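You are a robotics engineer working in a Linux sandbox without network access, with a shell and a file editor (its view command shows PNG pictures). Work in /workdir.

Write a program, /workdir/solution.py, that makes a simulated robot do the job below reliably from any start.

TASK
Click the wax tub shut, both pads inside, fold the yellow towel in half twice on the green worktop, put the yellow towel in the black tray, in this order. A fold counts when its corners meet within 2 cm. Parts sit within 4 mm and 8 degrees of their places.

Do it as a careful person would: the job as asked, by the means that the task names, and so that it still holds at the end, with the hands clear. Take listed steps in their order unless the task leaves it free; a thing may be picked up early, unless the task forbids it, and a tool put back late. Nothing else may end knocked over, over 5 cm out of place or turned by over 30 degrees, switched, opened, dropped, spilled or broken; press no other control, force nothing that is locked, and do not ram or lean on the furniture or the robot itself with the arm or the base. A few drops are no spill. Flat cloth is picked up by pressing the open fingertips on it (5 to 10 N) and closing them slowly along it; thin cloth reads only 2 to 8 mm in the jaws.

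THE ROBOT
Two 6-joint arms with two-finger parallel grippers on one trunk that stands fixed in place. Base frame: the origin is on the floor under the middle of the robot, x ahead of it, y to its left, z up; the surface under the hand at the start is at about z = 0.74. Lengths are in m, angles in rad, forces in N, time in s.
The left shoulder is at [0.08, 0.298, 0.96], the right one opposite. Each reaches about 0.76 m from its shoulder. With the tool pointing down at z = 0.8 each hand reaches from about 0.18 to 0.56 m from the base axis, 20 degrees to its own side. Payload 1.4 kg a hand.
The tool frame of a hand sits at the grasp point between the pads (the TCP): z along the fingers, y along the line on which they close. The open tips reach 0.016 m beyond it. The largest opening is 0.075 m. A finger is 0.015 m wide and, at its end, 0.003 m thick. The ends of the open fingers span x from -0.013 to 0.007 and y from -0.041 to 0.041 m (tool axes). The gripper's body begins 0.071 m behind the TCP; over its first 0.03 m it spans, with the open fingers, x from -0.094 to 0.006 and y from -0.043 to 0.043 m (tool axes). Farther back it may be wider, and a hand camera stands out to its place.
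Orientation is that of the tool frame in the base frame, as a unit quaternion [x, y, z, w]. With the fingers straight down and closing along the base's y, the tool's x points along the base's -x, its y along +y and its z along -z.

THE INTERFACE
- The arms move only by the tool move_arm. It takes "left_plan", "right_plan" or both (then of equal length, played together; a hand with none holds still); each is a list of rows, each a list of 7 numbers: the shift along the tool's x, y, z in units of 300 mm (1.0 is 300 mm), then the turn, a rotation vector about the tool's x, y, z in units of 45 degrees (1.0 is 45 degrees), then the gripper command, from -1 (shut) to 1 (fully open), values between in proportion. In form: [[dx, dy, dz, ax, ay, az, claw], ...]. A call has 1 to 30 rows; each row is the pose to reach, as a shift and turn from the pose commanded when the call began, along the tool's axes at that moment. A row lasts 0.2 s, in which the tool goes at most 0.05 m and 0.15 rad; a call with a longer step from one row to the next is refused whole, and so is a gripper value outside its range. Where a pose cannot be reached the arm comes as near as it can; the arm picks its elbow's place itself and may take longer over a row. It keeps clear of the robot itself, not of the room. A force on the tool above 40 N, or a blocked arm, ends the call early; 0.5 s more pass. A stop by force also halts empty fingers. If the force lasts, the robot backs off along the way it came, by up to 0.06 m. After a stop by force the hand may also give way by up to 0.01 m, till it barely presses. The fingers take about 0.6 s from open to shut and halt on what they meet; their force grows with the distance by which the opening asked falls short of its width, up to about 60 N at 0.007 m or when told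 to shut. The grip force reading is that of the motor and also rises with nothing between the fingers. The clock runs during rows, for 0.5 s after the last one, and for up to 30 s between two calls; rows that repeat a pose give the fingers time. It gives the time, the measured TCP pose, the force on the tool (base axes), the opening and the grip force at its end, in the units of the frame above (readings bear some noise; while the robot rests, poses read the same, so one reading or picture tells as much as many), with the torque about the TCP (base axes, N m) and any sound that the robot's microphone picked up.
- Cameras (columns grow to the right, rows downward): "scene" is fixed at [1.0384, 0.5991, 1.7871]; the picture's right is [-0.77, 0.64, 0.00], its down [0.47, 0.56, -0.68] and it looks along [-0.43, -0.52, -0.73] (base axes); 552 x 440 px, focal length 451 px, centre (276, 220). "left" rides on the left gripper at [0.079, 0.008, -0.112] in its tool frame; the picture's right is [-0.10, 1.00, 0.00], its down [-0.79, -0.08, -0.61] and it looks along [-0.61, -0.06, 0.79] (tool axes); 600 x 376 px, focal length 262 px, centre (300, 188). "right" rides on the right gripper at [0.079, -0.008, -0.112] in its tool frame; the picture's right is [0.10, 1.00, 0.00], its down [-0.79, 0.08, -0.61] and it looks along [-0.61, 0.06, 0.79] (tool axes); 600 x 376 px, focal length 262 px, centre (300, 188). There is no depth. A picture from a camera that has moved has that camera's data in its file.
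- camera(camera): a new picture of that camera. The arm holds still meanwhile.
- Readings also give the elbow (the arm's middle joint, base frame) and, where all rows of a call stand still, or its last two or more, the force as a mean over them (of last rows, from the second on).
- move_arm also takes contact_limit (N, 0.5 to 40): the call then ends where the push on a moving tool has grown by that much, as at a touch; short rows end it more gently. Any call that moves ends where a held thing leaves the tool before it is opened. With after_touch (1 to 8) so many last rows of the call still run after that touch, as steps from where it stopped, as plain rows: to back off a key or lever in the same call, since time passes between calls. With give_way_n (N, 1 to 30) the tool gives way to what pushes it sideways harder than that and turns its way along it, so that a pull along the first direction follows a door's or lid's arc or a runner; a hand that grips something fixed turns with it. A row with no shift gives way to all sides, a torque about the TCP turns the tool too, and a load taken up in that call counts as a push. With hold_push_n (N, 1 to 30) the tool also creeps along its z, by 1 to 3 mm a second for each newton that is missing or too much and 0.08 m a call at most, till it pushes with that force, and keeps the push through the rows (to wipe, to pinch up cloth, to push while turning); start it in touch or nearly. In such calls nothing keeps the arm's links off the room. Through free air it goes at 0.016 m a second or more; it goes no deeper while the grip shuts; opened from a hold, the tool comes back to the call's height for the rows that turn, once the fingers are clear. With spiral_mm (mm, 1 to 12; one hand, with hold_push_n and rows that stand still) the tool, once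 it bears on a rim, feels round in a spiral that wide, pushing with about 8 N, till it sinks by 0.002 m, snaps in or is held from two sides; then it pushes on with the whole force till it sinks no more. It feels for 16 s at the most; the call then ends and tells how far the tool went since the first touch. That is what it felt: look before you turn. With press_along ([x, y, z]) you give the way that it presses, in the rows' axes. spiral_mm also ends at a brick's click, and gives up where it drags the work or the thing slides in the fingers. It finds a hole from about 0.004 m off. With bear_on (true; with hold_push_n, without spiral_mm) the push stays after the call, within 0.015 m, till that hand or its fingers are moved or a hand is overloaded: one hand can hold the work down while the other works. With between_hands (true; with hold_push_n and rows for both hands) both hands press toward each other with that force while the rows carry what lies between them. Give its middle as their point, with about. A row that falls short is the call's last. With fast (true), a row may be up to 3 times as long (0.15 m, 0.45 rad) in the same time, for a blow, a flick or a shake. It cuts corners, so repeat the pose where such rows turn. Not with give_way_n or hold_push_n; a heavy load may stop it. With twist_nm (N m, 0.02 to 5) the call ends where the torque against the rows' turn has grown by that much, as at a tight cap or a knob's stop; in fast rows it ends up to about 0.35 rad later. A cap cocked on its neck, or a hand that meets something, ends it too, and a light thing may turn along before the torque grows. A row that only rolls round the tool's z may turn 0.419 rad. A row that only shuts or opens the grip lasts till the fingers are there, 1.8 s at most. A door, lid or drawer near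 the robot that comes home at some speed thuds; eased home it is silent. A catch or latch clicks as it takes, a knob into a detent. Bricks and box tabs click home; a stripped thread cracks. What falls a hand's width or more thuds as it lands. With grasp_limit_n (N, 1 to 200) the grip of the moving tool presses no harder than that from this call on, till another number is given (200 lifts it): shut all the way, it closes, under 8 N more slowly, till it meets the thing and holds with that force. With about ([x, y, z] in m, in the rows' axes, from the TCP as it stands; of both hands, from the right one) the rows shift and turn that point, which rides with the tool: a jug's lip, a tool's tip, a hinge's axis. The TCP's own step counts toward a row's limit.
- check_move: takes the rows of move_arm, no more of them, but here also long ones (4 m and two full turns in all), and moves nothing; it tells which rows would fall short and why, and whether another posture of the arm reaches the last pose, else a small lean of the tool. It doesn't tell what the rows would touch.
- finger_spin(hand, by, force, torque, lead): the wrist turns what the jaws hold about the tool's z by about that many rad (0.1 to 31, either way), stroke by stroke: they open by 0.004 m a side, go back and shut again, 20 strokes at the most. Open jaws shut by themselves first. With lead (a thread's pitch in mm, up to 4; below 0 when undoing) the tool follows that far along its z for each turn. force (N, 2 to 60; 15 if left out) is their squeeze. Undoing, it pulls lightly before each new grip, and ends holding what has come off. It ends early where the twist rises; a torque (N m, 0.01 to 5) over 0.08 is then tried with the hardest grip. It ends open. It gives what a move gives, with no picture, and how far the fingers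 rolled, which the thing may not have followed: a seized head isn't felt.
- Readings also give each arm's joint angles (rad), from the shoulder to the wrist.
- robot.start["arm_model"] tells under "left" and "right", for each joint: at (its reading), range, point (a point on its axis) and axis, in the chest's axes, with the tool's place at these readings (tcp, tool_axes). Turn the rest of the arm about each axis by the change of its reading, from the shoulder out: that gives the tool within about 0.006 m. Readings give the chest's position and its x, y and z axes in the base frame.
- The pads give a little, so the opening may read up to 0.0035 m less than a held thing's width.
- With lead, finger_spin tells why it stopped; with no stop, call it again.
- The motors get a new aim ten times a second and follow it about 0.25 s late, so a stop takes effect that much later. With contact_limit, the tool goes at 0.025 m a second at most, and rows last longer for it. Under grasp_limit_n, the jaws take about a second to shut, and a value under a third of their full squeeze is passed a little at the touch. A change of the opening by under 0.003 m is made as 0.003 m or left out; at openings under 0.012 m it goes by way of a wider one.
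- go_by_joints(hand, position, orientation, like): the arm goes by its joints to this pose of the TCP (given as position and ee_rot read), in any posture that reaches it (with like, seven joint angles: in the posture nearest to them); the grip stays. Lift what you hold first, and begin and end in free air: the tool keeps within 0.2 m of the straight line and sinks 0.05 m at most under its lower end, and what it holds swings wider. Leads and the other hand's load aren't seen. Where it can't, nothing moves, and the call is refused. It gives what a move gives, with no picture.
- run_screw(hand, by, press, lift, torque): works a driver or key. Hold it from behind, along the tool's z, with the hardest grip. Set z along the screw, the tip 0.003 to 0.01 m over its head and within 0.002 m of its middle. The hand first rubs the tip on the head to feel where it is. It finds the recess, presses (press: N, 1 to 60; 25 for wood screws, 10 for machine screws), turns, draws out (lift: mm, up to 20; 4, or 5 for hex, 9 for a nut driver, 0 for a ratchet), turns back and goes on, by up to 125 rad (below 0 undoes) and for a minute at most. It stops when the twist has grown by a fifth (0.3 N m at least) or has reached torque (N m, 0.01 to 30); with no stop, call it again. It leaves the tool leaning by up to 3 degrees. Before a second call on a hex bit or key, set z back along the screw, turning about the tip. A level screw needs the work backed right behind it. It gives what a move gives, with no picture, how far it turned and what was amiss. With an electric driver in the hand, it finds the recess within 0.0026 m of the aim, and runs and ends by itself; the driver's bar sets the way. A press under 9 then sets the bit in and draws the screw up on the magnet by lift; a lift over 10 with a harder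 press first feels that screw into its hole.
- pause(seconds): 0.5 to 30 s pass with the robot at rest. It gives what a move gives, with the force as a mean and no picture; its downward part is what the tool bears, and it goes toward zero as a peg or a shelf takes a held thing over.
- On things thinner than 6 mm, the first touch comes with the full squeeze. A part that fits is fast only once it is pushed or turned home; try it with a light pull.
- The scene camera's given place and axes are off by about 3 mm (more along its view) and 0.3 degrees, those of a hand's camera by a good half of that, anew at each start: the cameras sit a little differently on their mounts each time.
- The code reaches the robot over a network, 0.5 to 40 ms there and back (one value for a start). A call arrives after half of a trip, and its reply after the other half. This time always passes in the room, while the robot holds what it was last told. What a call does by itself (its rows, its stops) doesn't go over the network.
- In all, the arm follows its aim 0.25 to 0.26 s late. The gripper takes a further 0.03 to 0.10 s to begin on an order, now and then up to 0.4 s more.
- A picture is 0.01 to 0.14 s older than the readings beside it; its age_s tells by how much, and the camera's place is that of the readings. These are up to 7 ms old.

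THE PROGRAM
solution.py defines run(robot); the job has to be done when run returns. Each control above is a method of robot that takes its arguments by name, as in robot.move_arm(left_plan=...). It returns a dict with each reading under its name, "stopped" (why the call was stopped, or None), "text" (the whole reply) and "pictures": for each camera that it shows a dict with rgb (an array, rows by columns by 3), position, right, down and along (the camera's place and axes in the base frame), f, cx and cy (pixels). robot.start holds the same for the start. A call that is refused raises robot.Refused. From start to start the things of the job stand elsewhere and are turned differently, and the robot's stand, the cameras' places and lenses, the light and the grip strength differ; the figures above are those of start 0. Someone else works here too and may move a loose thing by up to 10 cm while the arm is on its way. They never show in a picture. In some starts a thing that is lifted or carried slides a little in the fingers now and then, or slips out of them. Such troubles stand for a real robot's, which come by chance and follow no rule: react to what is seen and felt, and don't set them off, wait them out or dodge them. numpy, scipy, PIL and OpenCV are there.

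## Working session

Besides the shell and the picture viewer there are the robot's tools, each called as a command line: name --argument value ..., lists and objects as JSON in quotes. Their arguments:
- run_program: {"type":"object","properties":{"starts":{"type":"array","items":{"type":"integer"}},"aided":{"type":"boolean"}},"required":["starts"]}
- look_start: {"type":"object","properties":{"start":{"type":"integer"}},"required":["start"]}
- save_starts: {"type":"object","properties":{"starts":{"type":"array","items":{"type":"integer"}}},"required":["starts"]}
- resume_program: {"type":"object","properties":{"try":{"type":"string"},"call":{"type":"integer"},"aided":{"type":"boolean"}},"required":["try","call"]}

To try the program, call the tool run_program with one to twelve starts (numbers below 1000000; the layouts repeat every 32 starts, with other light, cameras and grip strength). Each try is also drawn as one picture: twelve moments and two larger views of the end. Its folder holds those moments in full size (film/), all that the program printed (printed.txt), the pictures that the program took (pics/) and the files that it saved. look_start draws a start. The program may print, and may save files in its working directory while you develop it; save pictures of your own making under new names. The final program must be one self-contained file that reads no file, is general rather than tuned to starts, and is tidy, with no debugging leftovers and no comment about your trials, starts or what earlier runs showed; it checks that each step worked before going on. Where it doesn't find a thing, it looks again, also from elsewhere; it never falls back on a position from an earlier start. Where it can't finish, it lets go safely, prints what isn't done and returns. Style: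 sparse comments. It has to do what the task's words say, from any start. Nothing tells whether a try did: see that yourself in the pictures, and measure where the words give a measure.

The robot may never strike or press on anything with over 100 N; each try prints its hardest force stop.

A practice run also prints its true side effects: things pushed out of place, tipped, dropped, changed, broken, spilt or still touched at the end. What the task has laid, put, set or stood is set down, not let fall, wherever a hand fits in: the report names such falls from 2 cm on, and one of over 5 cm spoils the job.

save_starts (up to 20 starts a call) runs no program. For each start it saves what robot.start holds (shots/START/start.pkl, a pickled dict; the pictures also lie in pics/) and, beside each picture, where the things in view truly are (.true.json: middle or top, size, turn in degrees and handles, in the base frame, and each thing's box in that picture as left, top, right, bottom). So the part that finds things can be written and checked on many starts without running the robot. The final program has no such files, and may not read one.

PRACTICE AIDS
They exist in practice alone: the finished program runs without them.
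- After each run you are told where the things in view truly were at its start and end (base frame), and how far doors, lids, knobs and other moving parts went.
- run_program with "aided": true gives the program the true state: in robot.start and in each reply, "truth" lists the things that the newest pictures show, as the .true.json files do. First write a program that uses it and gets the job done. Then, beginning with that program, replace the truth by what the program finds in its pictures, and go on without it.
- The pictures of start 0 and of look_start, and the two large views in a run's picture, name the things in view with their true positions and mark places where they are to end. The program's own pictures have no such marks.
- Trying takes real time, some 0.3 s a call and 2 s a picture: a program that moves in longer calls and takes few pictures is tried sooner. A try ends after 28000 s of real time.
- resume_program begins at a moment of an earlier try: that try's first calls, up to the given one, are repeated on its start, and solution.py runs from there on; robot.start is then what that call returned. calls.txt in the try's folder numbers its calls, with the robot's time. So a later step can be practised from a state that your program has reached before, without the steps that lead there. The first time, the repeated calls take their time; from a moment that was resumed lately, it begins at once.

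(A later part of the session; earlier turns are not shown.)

View /workdir/dev/sheet0.png

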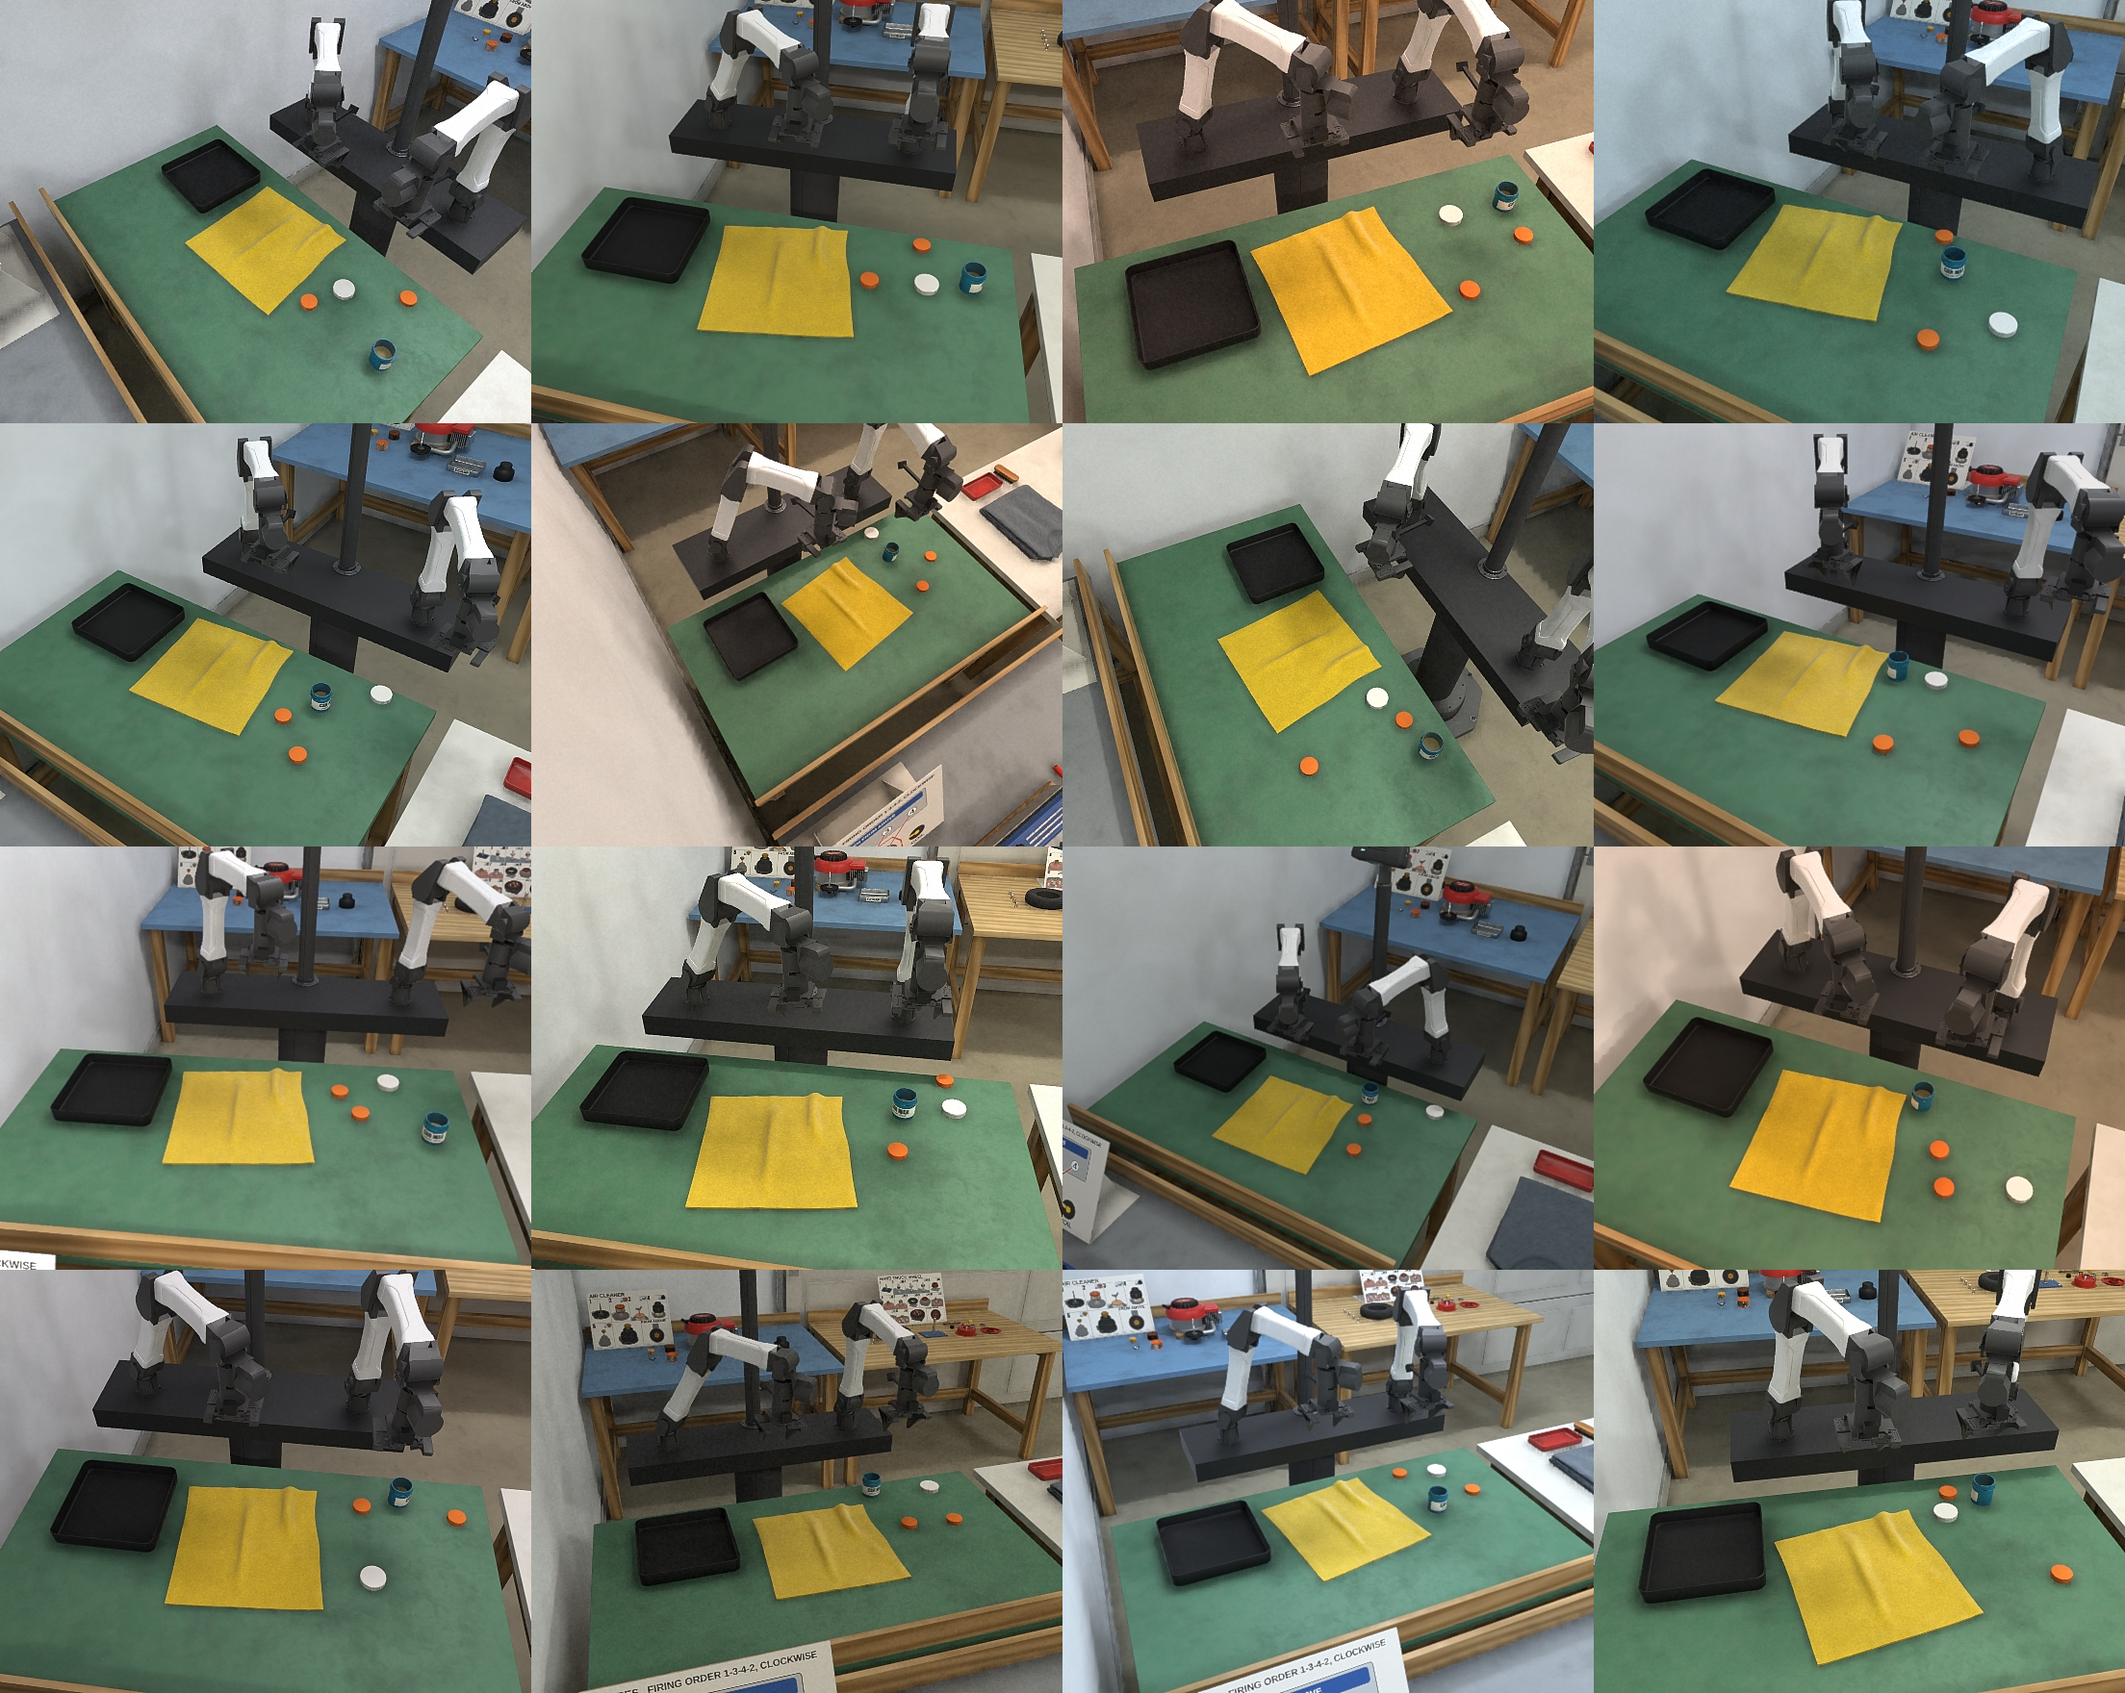

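View /workdir/dev/sheet1.png

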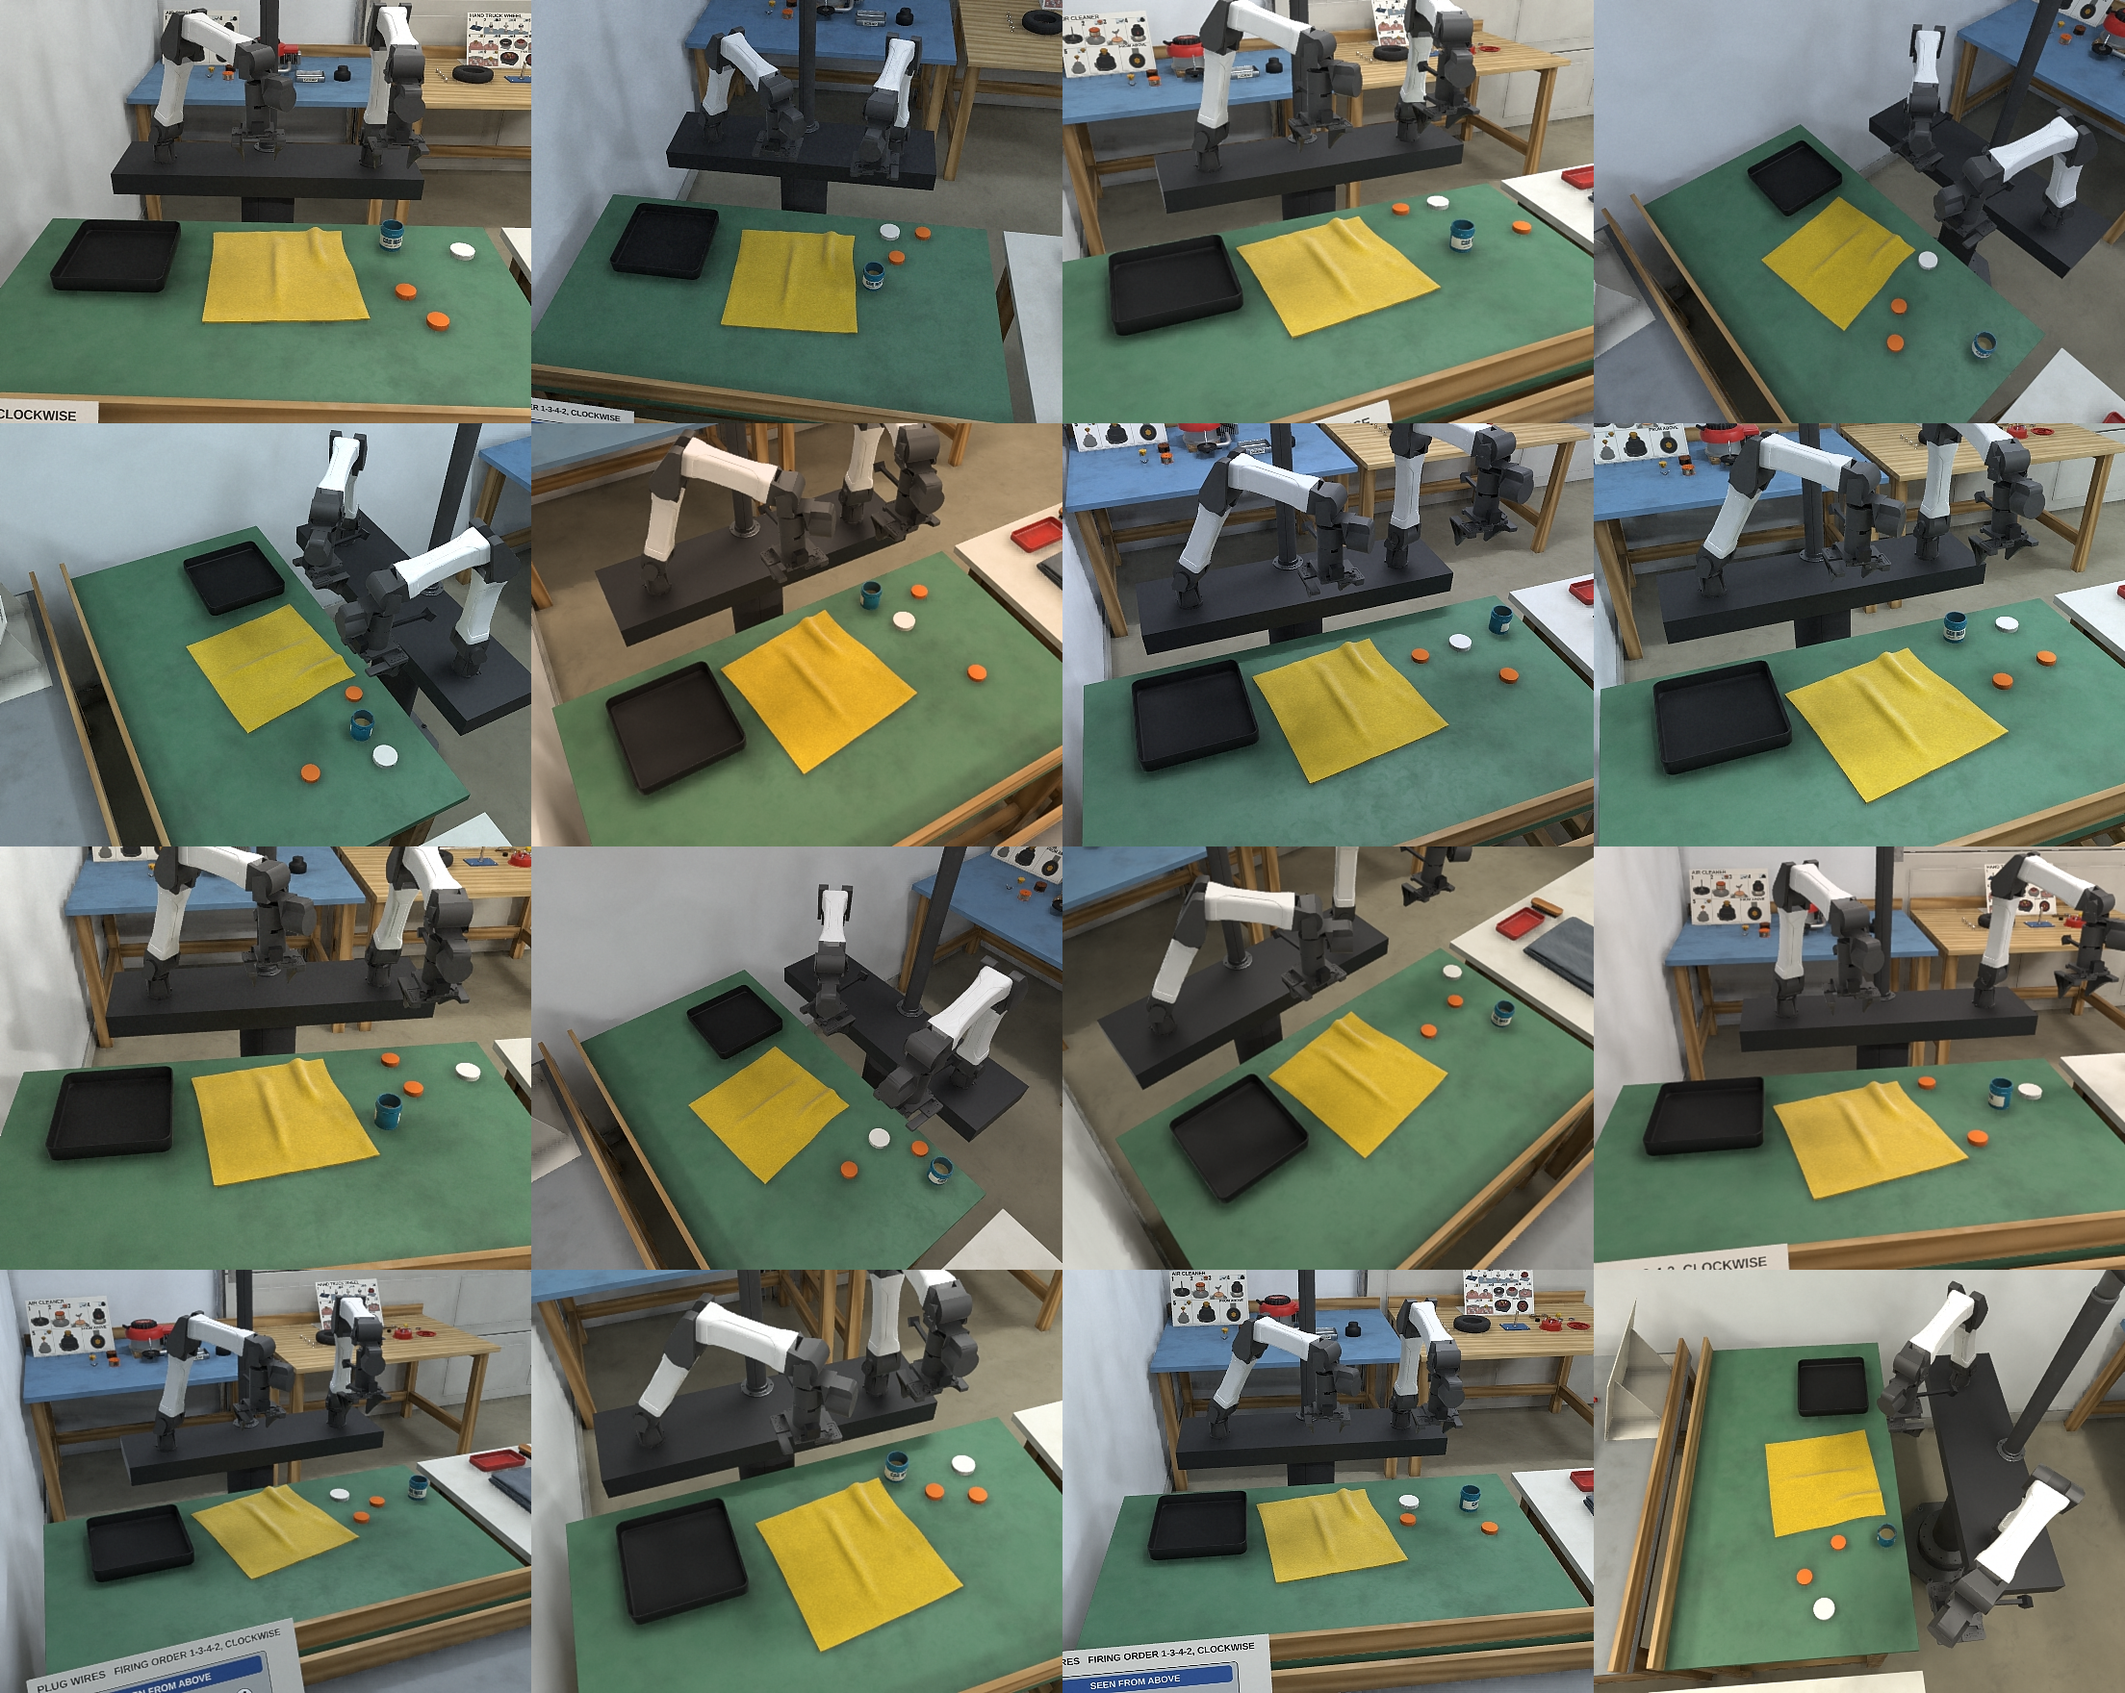

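```bash
cd /workdir; cat > dev/kin.py <<'E'
import numpy as np, pickle
from scipy.spatial.transform import Rotation as Rot
st=pickle.load(open('/workdir/shots/0/start.pkl','rb'))
M=st['arm_model']; C=np.array([0,0,0.96])
def fk(hand,q,full=False):
    m=M[hand]; R=np.eye(3); t=np.zeros(3); pts=[];axs=[]
    for i in range(7):
        a=np.array(m['axis'][i]); p=np.array(m['point'][i])
        pts.append(R@p+t+C); axs.append(R@a)
        if np.linalg.norm(a)<.5: continue
        Ri=Rot.from_rotvec(a/np.linalg.norm(a)*(q[i]-m['at'][i])).as_matrix()
        t=R@(p-Ri@p)+t; R=R@Ri
    P=R@np.array(m['tcp'])+t+C; A=R@np.array(m['tool_axes']).T
    return (P,A,np.array(pts),np.array(axs)) if full else (P,A)
def ik(hand,P,A,q0=None):
    m=M[hand]; q=np.array(m['at'] if q0 is None else q0,float); lo,hi=np.array(m['range']).T
    for it in range(100):
        p,a,pts,axs=fk(hand,q,True)
        e=np.r_[P-p,0.3*Rot.from_matrix(A@a.T).as_rotvec()]
        if np.linalg.norm(e)<1e-4: break
        J=np.vstack([np.cross(axs,p-pts).T,0.3*axs.T])
        dq=J.T@np.linalg.solve(J@J.T+1e-4*np.eye(6),e)
        q=np.clip(q+dq*min(1,0.3/np.abs(dq).max()),lo,hi)
    return q,np.linalg.norm(e)
def pose(yaw,tilt,tdir):
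    D=np.diag([-1.,1,-1]); ax=np.array([np.sin(tdir),-np.cos(tdir),0])
    return Rot.from_rotvec(ax*tilt).as_matrix()@Rot.from_euler('z',yaw).as_matrix()@D
if __name__=='__main__':
    print(fk('left',M['left']['at'],True))
    for z in (0.755,0.80,0.85,0.9,0.95):
      for tilt in (0,10,20,30,40,50,60):
        ok=[]
        for r in np.arange(0.1,0.8,0.01):
            q,e=ik('left',np.array([0.06+r,0.3,z]),pose(0,np.radians(tilt),0))
            if e<1e-3: ok.append(r)
        print(z,tilt,round(min(ok),2),round(max(ok),2))
E
python3 dev/kin.py; python3 -c "
from PIL import Image
import json
im=Image.new('RGB',(1600,800))
k=0
for s in (2,6,11,20,22,25,29,31):
    d=json.load(open(f'shots/{s}/pics/000_scene.true.json'))
    for t in d['things']:
        if t['name']=='wax tub':
            b=t['box'];cx,cy=(b[0]+b[2])//2,(b[1]+b[3])//2
            im.paste(Image.open(f'shots/{s}/pics/000_scene.png').crop((cx-25,cy-25,cx+25,cy+25)).resize((400,400),Image.BICUBIC),((k%4)*400,(k//4)*400));k+=1
im.save('dev/v.png')
"
```

```text
(array([0.2899, 0.2703, 0.9685]), array([[-1.    ,  0.0049,  0.0067],
       [ 0.0049,  1.    ,  0.0047],
       [-0.0067,  0.0047, -1.    ]]), array([[0.06  , 0.3   , 0.9191],
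       [0.0799, 0.2977, 0.96  ],
       [0.0799, 0.2977, 0.96  ],
       [0.0821, 0.2975, 1.224 ],
       [0.3323, 0.2694, 1.2091],
       [0.3721, 0.2649, 1.1354],
       [0.333 , 0.2695, 1.0998]]), array([[ 0.    ,  0.    , -1.    ],
       [ 0.1117,  0.9937,  0.    ],
       [ 0.    ,  0.    ,  0.    ],
       [ 0.1117,  0.9937,  0.    ],
       [ 0.1117,  0.9937,  0.    ],
       [ 0.9937, -0.1117,  0.0062],
       [-0.0067, -0.0047,  1.    ]]))
0.755 0 0.1 0.49
0.755 10 0.1 0.53
0.755 20 0.14 0.57
0.755 30 0.19 0.61
0.755 40 0.23 0.65
0.755 50 0.26 0.69
0.755 60 0.32 0.72
0.8 0 0.1 0.48
0.8 10 0.1 0.52
0.8 20 0.1 0.57
0.8 30 0.15 0.61
0.8 40 0.21 0.65
0.8 50 0.26 0.69
0.8 60 0.3 0.72
0.85 0 0.1 0.47
0.85 10 0.1 0.51
0.85 20 0.1 0.56
0.85 30 0.1 0.6
0.85 40 0.12 0.64
0.85 50 0.21 0.68
0.85 60 0.28 0.72
0.9 0 0.1 0.45
0.9 10 0.1 0.5
0.9 20 0.1 0.54
0.9 30 0.1 0.59
0.9 40 0.1 0.63
0.9 50 0.14 0.67
0.9 60 0.18 0.71
0.95 0 0.1 0.41
0.95 10 0.1 0.47
0.95 20 0.1 0.52
0.95 30 0.1 0.57
0.95 40 0.1 0.61
0.95 50 0.1 0.66
0.95 60 0.16 0.7
```

View /workdir/dev/v.png

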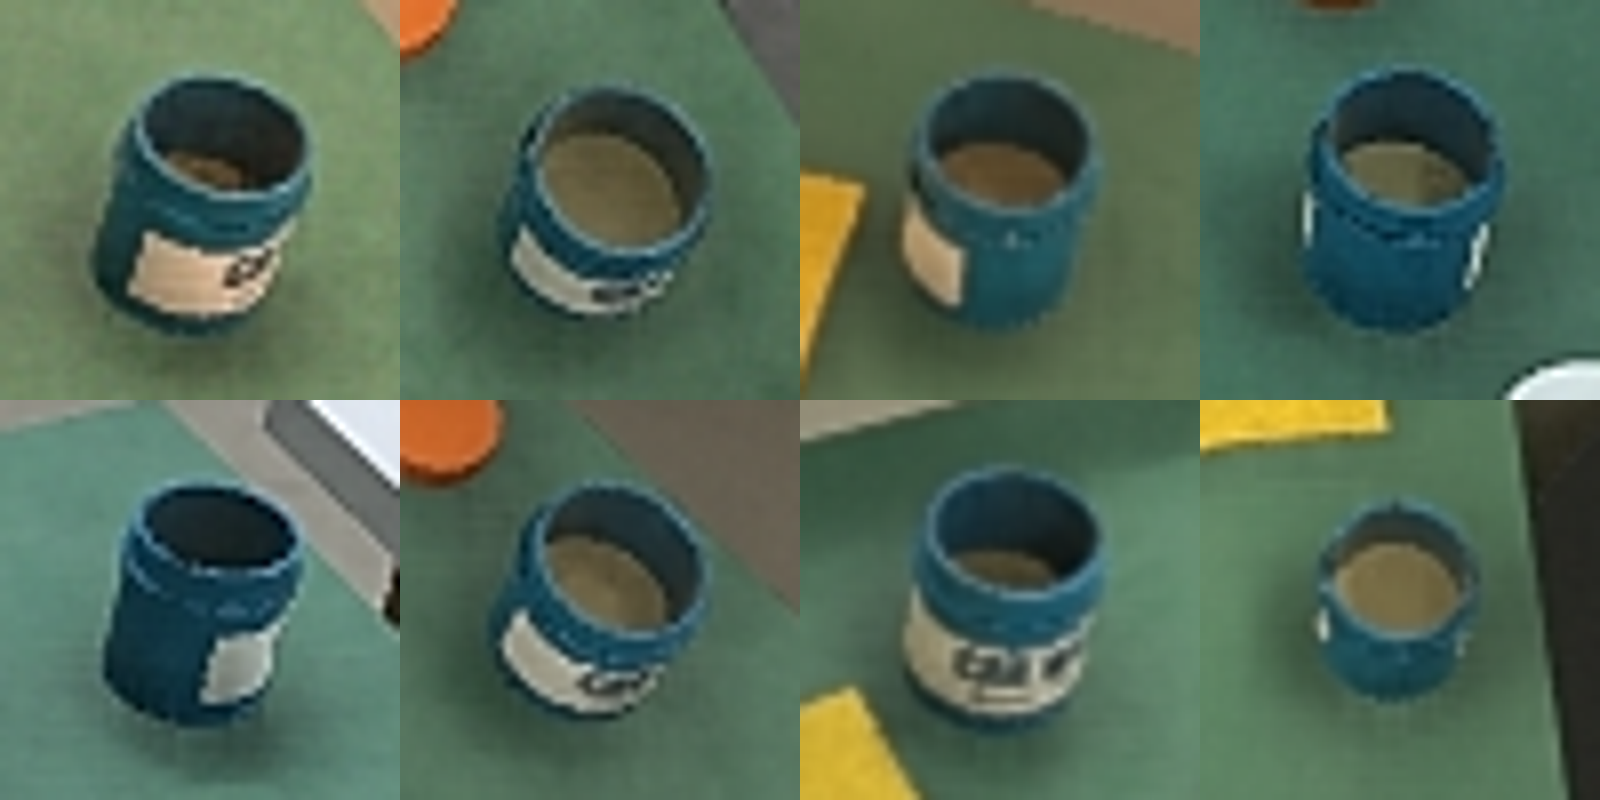

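```bash
cd /workdir; cat > dev/base0.py <<'E'
import pickle, time
import numpy as np
from scipy.spatial.transform import Rotation as Rot
np.set_printoptions(precision=4, suppress=True, linewidth=160)
DOWN = np.diag([-1.0, 1.0, -1.0])
AXIS = {'left': np.array([0.06, 0.3]), 'right': np.array([0.06, -0.3])}

def rv(v): return Rot.from_rotvec(v).as_matrix()
def lg(R): return Rot.from_matrix(R).as_rotvec()
def aim(yaw, tilt=0.0, tdir=None):
    tdir = yaw if tdir is None else tdir
    return rv(np.array([np.sin(tdir), -np.cos(tdir), 0]) * tilt) @ rv([0, 0, yaw]) @ DOWN

class Rig:
    def __init__(s, robot):
        s.r = robot; s.last = robot.start; s.log = []
        s.cmd = {h: s.pose(h) for h in AXIS}
        s.claw = {h: 1.0 for h in AXIS}
    def pose(s, h):
        return np.array(s.last[h + '_position']), Rot.from_quat(s.last[h + '_ee_rot']).as_matrix()
    def rows(s, h, poses):
        p0, R0 = s.cmd[h]
        return [[float(x) for x in np.r_[R0.T @ (p - p0) / 0.3, lg(R0.T @ R) / (np.pi / 4), c]] for p, R, c in poses]
    def play(s, plans, **kw):
        t=time.time()
        s.last = s.r.move_arm(**{h + '_plan': s.rows(h, ps) for h, ps in plans.items()}, **kw)
        for h, ps in plans.items():
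            s.cmd[h] = ps[-1][:2]; s.claw[h] = ps[-1][2]
            p, R = s.pose(h)
            print('%6.1f'%s.last['clock'], h, 'cmd', ps[-1][0], 'err', (p - ps[-1][0]) * 1000, 'rot', np.degrees(lg(R @ ps[-1][1].T)).round(1), 'F', s.last[h + '_contact_force'], 'w', s.last[h + '_grip_width'], s.last[h+'_grip_force'], s.last['stopped'], list(s.last.get('pictures', {})), '%.1fs'%(time.time()-t))
        s.log.append(('move', {k: v for k, v in s.last.items() if k != 'pictures'}, dict(s.cmd)))
        return s.last
    def go(s, tg, step=0.03, n=None, hold=0, **kw):
        tg = {h: (np.array(v[0], float), s.cmd[h][1] if v[1] is None else v[1], s.claw[h] if len(v) < 3 else v[2]) for h, v in tg.items()}
        if n is None:
            n = max(1, max(int(np.ceil(max(np.linalg.norm(p - s.cmd[h][0]) / step, np.linalg.norm(lg(s.cmd[h][1].T @ R)) / 0.12))) for h, (p, R, c) in tg.items()))
        pl = {}
        for h, (p, R, c) in tg.items():
            p0, R0 = s.cmd[h]; w = lg(R0.T @ R); c0 = s.claw[h]
            pl[h] = [(p0 + (p - p0) * t, R0 @ rv(w * t), c0 + (c - c0) * t) for t in np.r_[np.arange(1, n + 1) / n, np.ones(hold)]]
        for i in range(0, n + hold, 30):
            s.play({h: v[i:i + 30] for h, v in pl.items()}, **kw)
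        return s.last
    def shot(s, cam):
        t=time.time()
        r = s.r.camera(camera=cam)
        s.log.append(('pic', r, cam))
        print('shot', cam, len(s.log)-1, '%.1fs'%(time.time()-t))
        return r
    def save(s):
        pickle.dump(s.log, open('log.pkl', 'wb'))
E
cat > dev/e1.py <<'E'
def run(robot):
    g = Rig(robot)
    T = robot.start['truth']; print(T)
    T = T['things'] if isinstance(T, dict) else T
    tub = np.array([t for t in T if t['name']=='wax tub'][0]['centre'])
    p,R = g.cmd['left']
    r = g.go({'left': (p, None)}, n=2); print(r['text']); print(r.keys())
    d = tub[:2]-AXIS['left']; yaw=np.arctan2(d[1],d[0])
    A = aim(yaw, np.radians(10))
    g.go({'left': (np.r_[tub[:2],0.88], A)})
    r=g.shot('left'); print(r['text'], r.keys())
    g.go({'left': (np.r_[tub[:2],0.84], A)})
    g.shot('left'); g.shot('scene')
    c=np.r_[tub[:2],0.84]
    for ax in range(3):
        for k in (1,2,3,4,6,8,6,4,2,0,-2,-4,0):
            e=np.zeros(3); e[ax]=k*0.001
            g.go({'left': (c+e, A)})
    g.shot('left')
    print(robot.check_move(left_plan=[[-1.5,0,0,0,0,0,1]])['text'])
    r=g.go({'left': (np.r_[0.7,0.3,0.9], aim(0))}); print(r['text'])
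    r=g.go({'left': (np.r_[0.4,0.3,0.9], aim(0))}); print(r['text'])
    g.cmd['left']=g.pose('left')
    r=g.go({'left': (np.r_[0.43,0.33,0.78], aim(0))})
    r=g.go({'left': (np.r_[0.43,0.33,0.73], aim(0))}, step=0.005, contact_limit=6); print(r['text'])
    g.cmd['left']=g.pose('left')
    g.shot('left')
    r=g.go({'left': (g.cmd['left'][0], None)}, n=3); print(r['text'])
    r=g.go({'left': (g.cmd['left'][0], None)}, n=10, hold_push_n=7); print(r['text'])
    g.cmd['left']=g.pose('left')
    r=g.go({'left': (np.r_[0.43,0.33,0.80], aim(0))})
    r=g.go({'left': (np.r_[0.43,0.33,0.80], aim(0), -1)}); print(r['text'])
    g.shot('left')
    g.save()
E
cat dev/base0.py dev/e1.py > solution.py
```

```text
(no output)
```

run_program --starts '[0]' --aided true

```text
start 0: the program ran to its end; ended at 46 s after 57 calls; force stops 0; side effects: none; picture: runs/003_start0/film.png
truly, at the start (base frame, m): wax tub middle [0.521, 0.421, 0.772], turned -122.0 degrees; wax pad middle [0.546, 0.19, 0.748], turned -23.0 degrees; wax pad middle [0.328, 0.356, 0.748], turned 1.0 degrees; tub lid middle [0.442, 0.222, 0.747], turned 128.0 degrees; yellow towel middle [0.498, -0.047, 0.744], its own corners [[0.304, 0.104, 0.744], [0.338, -0.238, 0.743], [0.693, -0.206, 0.745], [0.656, 0.147, 0.744]], 97% lying open; green worktop top [0.602, -0.05, 0.74], turned -90.0 degrees; black tray top [0.46, -0.4, 0.744], turned -90.0 degrees
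truly, at the end (base frame, m): wax tub middle [0.521, 0.421, 0.772], turned -122.0 degrees; wax pad middle [0.546, 0.19, 0.748], turned -23.0 degrees; wax pad middle [0.328, 0.356, 0.748], turned 1.0 degrees; tub lid middle [0.442, 0.222, 0.747], turned 128.0 degrees; yellow towel middle [0.498, -0.047, 0.744], its own corners [[0.304, 0.104, 0.744], [0.338, -0.238, 0.743], [0.693, -0.206, 0.745], [0.656, 0.147, 0.744]], 97% lying open; green worktop top [0.602, -0.05, 0.74], turned -90.0 degrees; black tray top [0.46, -0.4, 0.744], turned -90.0 degrees
5, -0.09]
right_ft_torque: [-0.01, 0.0, 0.01]
right_grip_width: 0.0751
right_grip_force: 0.1
right_joint angles: [0.805, 0.358, 0.0, 1.442, 1.339, 1.557, 0.794]
right_elbow: [0.1379, -0.219, 1.2069]
left joints allow a turn about the tool's z of: [2.094, -2.094]
chest position: [-0.0, 0.0001, 0.9598]
chest axes: [[1.0, 0.0, 0.0], [0.0, 1.0, 0.0], [0.0, 0.0, 1.0]]
  44.2 left cmd [0.4398 0.3334 0.7568] err [ 0.1  0.2 -0.5] rot [-0.   0.1  0. ] F [-3.1, -0.6, 7.6] w 0.0748 0.0 None [] 1.0s
clock: 44.2
left_position: [0.4399, 0.3336, 0.7563]
left_ee_rot: [-0.011, 1.0, 0.005, 0.023]
left_contact_force: [-3.1, -0.6, 7.6]
left_mean force: [-2.17, -0.39, 4.94]
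left_ft_torque: [0.24, 0.01, 0.02]
left_grip_width: 0.0748
left_grip_force: 0.0
left_joint angles: [-0.079, 0.796, 0.0, 1.634, 0.665, 1.58, -0.056]
left_elbow: [0.2679, 0.3159, 1.145]
right_position: [0.268, -0.0354, 0.9705]
right_ee_rot: [-0.005, 1.0, 0.006, -0.003]
right_contact_force: [0.6, -0.2, -0.3]
right_mean force: [0.06, 0.2, 0.18]
right_ft_torque: [0.0, 0.02, 0.01]
right_grip_width: 0.0751
right_grip_force: 0.2
right_joint angles: [0.805, 0.358, 0.0, 1.442, 1.339, 1.557, 0.794]
right_elbow: [0.1379, -0.219, 1.2069]
left joints allow a turn about the tool's z of: [2.094, -2.094]
chest position: [-0.0001, 0.0, 0.9598]
chest axes: [[1.0, 0.0, 0.0001], [0.0, 1.0, 0.0001], [-0.0001, -0.0001, 1.0]]
  45.1 left cmd [0.43 0.33 0.8 ] err [ -3.1   1.  -35.7] rot [0.2 0.9 1. ] F [-0.2, 0.7, -1.8] w 0.0751 0.1 None [] 0.6s
  46.4 left cmd [0.43 0.33 0.8 ] err [ -5.6  -0.1 -31.9] rot [0.2 1.7 0.7] F [0.5, 0.9, -1.8] w 0.0 45.9 None [] 0.5s
clock: 46.4
left_position: [0.4244, 0.3299, 0.7681]
left_ee_rot: [-0.006, 1.0, 0.002, -0.015]
left_contact_force: [0.5, 0.9, -1.8]
left_mean force: [0.39, 0.11, -1.62]
left_ft_torque: [0.03, -0.03, -0.02]
left_grip_width: 0.0
left_grip_force: 45.9
left_joint angles: [-0.072, 0.785, 0.0, 1.613, 0.771, 1.576, -0.059]
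left_elbow: [0.266, 0.3149, 1.1471]
right_position: [0.268, -0.0354, 0.9705]
right_ee_rot: [-0.005, 1.0, 0.006, -0.003]
right_contact_force: [-1.0, -0.3, 0.3]
right_mean force: [0.03, 0.13, -0.39]
right_ft_torque: [0.0, 0.02, -0.01]
right_grip_width: 0.0751
right_grip_force: 0.1
right_joint angles: [0.805, 0.358, 0.0, 1.442, 1.339, 1.557, 0.794]
right_elbow: [0.1379, -0.219, 1.2069]
left joints allow a turn about the tool's z of: [1.92, -2.094]
chest position: [-0.0, 0.0001, 0.9598]
chest axes: [[1.0, 0.0, 0.0], [0.0, 1.0, 0.0], [0.0, 0.0, 1.0]]
shot left 55 0.4s
```

```bash
cd /workdir; ls runs/003_start0 runs/003_start0/pics; grep -v -E '^(right_|left_|chest|clock|left joints)' runs/003_start0/printed.txt | cut -c1-330; head -5 runs/003_start0/calls.txt | cut -c1-300
```

```text
runs/003_start0:
calls.txt
film
film.png
log.pkl
pics
printed.txt
solution.py

runs/003_start0/pics:
000_left.json
000_left.png
000_right.json
000_right.png
000_scene.json
000_scene.png
003_left.json
003_left.png
005_left.json
005_left.png
006_scene.json
006_scene.png
051_left.json
051_left.png
058_left.json
058_left.png
064_left.json
064_left.png
[{'name': 'wax tub', 'centre': [0.521, 0.421, 0.772], 'size': [0.059, 0.058, 0.064], 'yaw': -122.0, 'tilt': 0, 'foot_top_z': [0.74, 0.804]}, {'name': 'wax pad', 'centre': [0.546, 0.19, 0.748], 'size': [0.046, 0.046, 0.016], 'yaw': -23.0, 'tilt': 0, 'foot_top_z': [0.74, 0.756]}, {'name': 'wax pad', 'centre': [0.328, 0.356, 0.748]
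   0.9 left cmd [0.29   0.2704 0.9683] err [0.  0.2 0. ] rot [0. 0. 0.] F [0.3, -0.1, 0.2] w 0.0751 0.1 None [] 0.4s
dict_keys(['stopped', 'text', 'clock', 'left_position', 'left_ee_rot', 'left_contact_force', 'left_mean force', 'left_ft_torque', 'left_grip_width', 'left_grip_force', 'left_joint angles', 'left_elbow', 'right_position', 'right_ee_rot', 'right_contact_force', 'right_mean force', 'right_ft_torque', 'right_grip_width', 'right_grip
   3.4 left cmd [0.521 0.421 0.88 ] err [ 0.6 -1.4  5.2] rot [ 0.7 -1.2 -0. ] F [-4.7, -0.3, -0.4] w 0.0751 0.1 None [] 1.0s
shot left 2 0.4s
taken dict_keys(['stopped', 'text', 'taken', 'truth', 'pictures'])
   4.3 left cmd [0.521 0.421 0.84 ] err [-4.3 -2.1 12.3] rot [0.2 0.4 0.1] F [1.4, 0.2, 1.2] w 0.0751 0.1 None [] 0.4s
shot left 4 0.3s
shot scene 5 0.4s
   5.1 left cmd [0.522 0.421 0.84 ] err [-0.7 -0.8 11.4] rot [ 0.5 -0.6  0.1] F [-1.7, -0.7, 1.1] w 0.0751 0.0 None [] 0.3s
   5.8 left cmd [0.523 0.421 0.84 ] err [-2.1 -0.9  8. ] rot [ 0.4 -0.2  0.1] F [-5.2, -0.7, -1.3] w 0.0751 0.1 None [] 0.3s
   6.5 left cmd [0.524 0.421 0.84 ] err [-3.2 -0.9  6.2] rot [ 0.3 -0.   0.1] F [-5.8, -1.7, -1.4] w 0.0751 0.0 None [] 0.3s
   7.2 left cmd [0.525 0.421 0.84 ] err [-1.2 -0.3  7.7] rot [ 0.4 -0.5  0.1] F [-6.0, -1.9, -0.3] w 0.0751 0.1 None [] 0.3s
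   7.9 left cmd [0.527 0.421 0.84 ] err [-0.7  0.2  6.5] rot [ 0.5 -0.7  0.1] F [-6.3, -0.9, -0.8] w 0.0751 0.1 None [] 0.3s
   8.6 left cmd [0.529 0.421 0.84 ] err [0.6 0.8 6.9] rot [ 0.6 -0.9  0.1] F [-6.8, -1.6, -0.6] w 0.0751 0.1 None [] 0.3s
   9.3 left cmd [0.527 0.421 0.84 ] err [2.3 0.9 6.5] rot [ 0.6 -0.9  0.1] F [-3.9, -0.5, -0.2] w 0.0751 0.0 None [] 0.3s
  10.1 left cmd [0.525 0.421 0.84 ] err [4.1 1.  6.5] rot [ 0.6 -0.9  0.1] F [0.8, -0.5, 0.6] w 0.0751 0.1 None [] 0.3s
  10.8 left cmd [0.523 0.421 0.84 ] err [3.2 0.4 3.8] rot [ 0.4 -0.2  0.1] F [3.0, 0.5, 0.8] w 0.0751 0.2 None [] 0.5s
  11.6 left cmd [0.521 0.421 0.84 ] err [ 2.3 -0.3  1.4] rot [0.3 0.2 0.1] F [3.8, 0.7, 1.9] w 0.0751 0.1 None [] 0.3s
  12.3 left cmd [0.519 0.421 0.84 ] err [-1.6 -1.5 -4.8] rot [-0.1  1.3  0.1] F [3.8, 1.4, -0.7] w 0.0751 0.0 None [] 0.3s
  13.0 left cmd [0.517 0.421 0.84 ] err [-3.  -2.3 -9.6] rot [-0.1  1.8  0.1] F [5.6, 0.4, -0.1] w 0.0751 0.0 None [] 0.3s
  13.7 left cmd [0.521 0.421 0.84 ] err [-5.9 -2.1 -9.4] rot [-0.1  1.8  0.1] F [-1.9, -0.4, -0.8] w 0.0751 0.1 None [] 0.3s
  14.4 left cmd [0.521 0.422 0.84 ] err [-4.4 -2.6 -8.1] rot [-0.1  1.4  0.1] F [-1.7, -1.3, -1.3] w 0.0751 0.2 None [] 0.3s
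  15.1 left cmd [0.521 0.423 0.84 ] err [-4.1 -3.4 -7.9] rot [-0.1  1.3  0.2] F [-2.2, -1.7, -1.0] w 0.0751 0.1 None [] 0.3s
  15.8 left cmd [0.521 0.424 0.84 ] err [-4.2 -3.5 -7.7] rot [-0.1  1.3  0.2] F [-2.5, -0.5, -0.6] w 0.0751 0.1 None [] 0.4s
  16.5 left cmd [0.521 0.425 0.84 ] err [-3.8 -3.4 -7.2] rot [0.  1.2 0.3] F [-2.5, -0.6, -0.6] w 0.0751 0.1 None [] 0.3s
  17.2 left cmd [0.521 0.427 0.84 ] err [-3.8 -4.1 -6.9] rot [0.  1.1 0.3] F [-2.5, -1.6, -1.3] w 0.0751 0.0 None [] 0.3s
  17.9 left cmd [0.521 0.429 0.84 ] err [-2.3 -3.3 -4.9] rot [0.1 0.8 0.4] F [-2.5, -2.0, -1.5] w 0.0751 0.1 None [] 0.3s
  18.6 left cmd [0.521 0.427 0.84 ] err [-0.9 -0.5 -3.7] rot [0.2 0.4 0.4] F [-1.6, -0.9, -1.3] w 0.0751 0.0 None [] 0.3s
  19.4 left cmd [0.521 0.425 0.84 ] err [-0.7  0.9 -3.5] rot [0.2 0.4 0.3] F [-1.4, -0.5, -0.2] w 0.0751 0.0 None [] 0.3s
  20.3 left cmd [0.521 0.423 0.84 ] err [-0.2  1.9 -3.5] rot [0.3 0.3 0.2] F [-0.6, 0.8, 0.3] w 0.0751 0.0 None [] 0.3s
  21.0 left cmd [0.521 0.421 0.84 ] err [-0.1  3.4 -3.4] rot [0.2 0.3 0.2] F [1.4, 1.0, -0.2] w 0.0751 0.1 None [] 0.4s
  21.7 left cmd [0.521 0.419 0.84 ] err [ 0.   4.5 -3.4] rot [0.2 0.3 0.2] F [1.6, 0.9, 0.1] w 0.0751 0.0 None [] 0.3s
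  22.4 left cmd [0.521 0.417 0.84 ] err [ 0.4  3.9 -3.3] rot [ 0.2  0.3 -0.1] F [2.9, 1.6, 0.0] w 0.0751 0.1 None [] 0.3s
  23.1 left cmd [0.521 0.421 0.84 ] err [ 0.1  0.7 -3.5] rot [ 0.2  0.3 -0. ] F [2.2, 1.0, 0.2] w 0.0751 0.1 None [] 0.3s
  23.8 left cmd [0.521 0.421 0.841] err [ 0.1  0.7 -4.5] rot [ 0.2  0.3 -0. ] F [3.2, 1.0, 0.6] w 0.0751 0.2 None [] 0.3s
  24.5 left cmd [0.521 0.421 0.842] err [ 0.1  0.7 -5.5] rot [ 0.2  0.3 -0. ] F [1.5, 0.4, 0.1] w 0.0751 0.1 None [] 0.3s
  25.2 left cmd [0.521 0.421 0.843] err [ 0.1  0.7 -6.4] rot [ 0.2  0.3 -0. ] F [0.5, 1.3, -0.8] w 0.0751 0.1 None [] 0.3s
  25.9 left cmd [0.521 0.421 0.844] err [ 0.   0.6 -7.3] rot [ 0.2  0.4 -0. ] F [0.1, -0.3, -1.3] w 0.0751 0.1 None [] 0.3s
  26.6 left cmd [0.521 0.421 0.846] err [-1.2  0.6 -9.1] rot [ 0.1  0.8 -0. ] F [-1.4, -1.1, -1.5] w 0.0751 0.1 None [] 0.5s
  27.4 left cmd [0.521 0.421 0.848] err [ -2.1   0.1 -10.9] rot [ 0.1  1.  -0. ] F [0.0, -1.3, -1.2] w 0.0751 0.1 None [] 0.4s
  28.1 left cmd [0.521 0.421 0.846] err [-2.5  0.2 -8.9] rot [ 0.1  1.  -0. ] F [0.6, 0.4, -1.0] w 0.0751 0.1 None [] 0.3s
  28.8 left cmd [0.521 0.421 0.844] err [-2.5  0.3 -6.9] rot [ 0.1  1.  -0. ] F [2.2, 0.0, 0.0] w 0.0751 0.0 None [] 0.3s
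  29.5 left cmd [0.521 0.421 0.842] err [-2.3 -0.1 -4.9] rot [ 0.1  1.  -0. ] F [1.5, 0.1, 0.3] w 0.0751 0.1 None [] 0.3s
  30.2 left cmd [0.521 0.421 0.84 ] err [-2.5  0.4 -3. ] rot [0.1 1.  0.1] F [2.1, 0.1, -0.8] w 0.0751 0.0 None [] 0.3s
  30.9 left cmd [0.521 0.421 0.838] err [-1.9  0.1 -1. ] rot [ 0.1  0.9 -0. ] F [3.2, 0.4, -0.2] w 0.0751 0.0 None [] 0.3s
  31.6 left cmd [0.521 0.421 0.836] err [-0.5  0.7  0.7] rot [ 0.1  0.5 -0. ] F [2.9, 0.4, 1.1] w 0.0751 0.0 None [] 0.3s
  32.3 left cmd [0.521 0.421 0.84 ] err [-0.2  0.9 -3.2] rot [0.2 0.4 0.1] F [1.8, 0.3, -0.4] w 0.0751 0.1 None [] 0.4s
shot left 45 0.3s
left hand would fall short: row 1 (row 1: the arm can't take that pose from this posture; short by 0.409 m and 0.0 rad; no clear posture reaches the last pose from here)
  33.4 left cmd [0.7 0.3 0.9] err [-134.4   96.3  -41.9] rot [  1.1 -10.1  11.2] F [-2.3, -0.2, 0.4] w 0.0751 0.0 None [] 0.4s
left hand out of reach, approached as far as the arm can: row 2 (row 2: joint 4 at its end (1 is at the shoulder); short by 0.011 m and 0.017 rad)
  35.9 left cmd [0.4 0.3 0.9] err [-139.7   36.1  -88.8] rot [ 0.9 -5.9 11.3] F [0.8, 1.1, -1.0] w 0.0751 0.0 None [] 1.0s
  37.6 left cmd [0.43 0.33 0.78] err [13.6  3.2  9.6] rot [ 0.5 -5.   1.7] F [-1.6, -1.0, 0.4] w 0.0751 0.1 None [] 0.7s
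  40.5 left cmd [0.43 0.33 0.73] err [ 9.8  3.4 26.8] rot [ 0.6 -2.7  1.3] F [-0.7, -1.1, 3.0] w 0.0748 0.0 stopped in row 11 (left hand): the force on the tool changed by as much as was asked; the commanded pose now lies on the row's line, as far along as the tool got [] 1.4s
stopped in row 11 (left hand): the force on the tool changed by as much as was asked; the commanded pose now lies on the row's line, as far along as the tool got
shot left 50 0.4s
  41.7 left cmd [0.4398 0.3334 0.7568] err [-0.1  0.   0.1] rot [0. 0. 0.] F [0.2, 0.5, 0.8] w 0.0751 0.0 None [] 0.4s
  44.2 left cmd [0.4398 0.3334 0.7568] err [ 0.1  0.2 -0.5] rot [-0.   0.1  0. ] F [-3.1, -0.6, 7.6] w 0.0748 0.0 None [] 1.0s
  45.1 left cmd [0.43 0.33 0.8 ] err [ -3.1   1.  -35.7] rot [0.2 0.9 1. ] F [-0.2, 0.7, -1.8] w 0.0751 0.1 None [] 0.6s
  46.4 left cmd [0.43 0.33 0.8 ] err [ -5.6  -0.1 -31.9] rot [0.2 1.7 0.7] F [0.5, 0.9, -1.8] w 0.0 45.9 None [] 0.5s
shot left 55 0.4s
1 0.9 s move_arm
2 3.4 s move_arm
3 3.4 s camera
4 4.3 s move_arm
5 4.4 s camera
```

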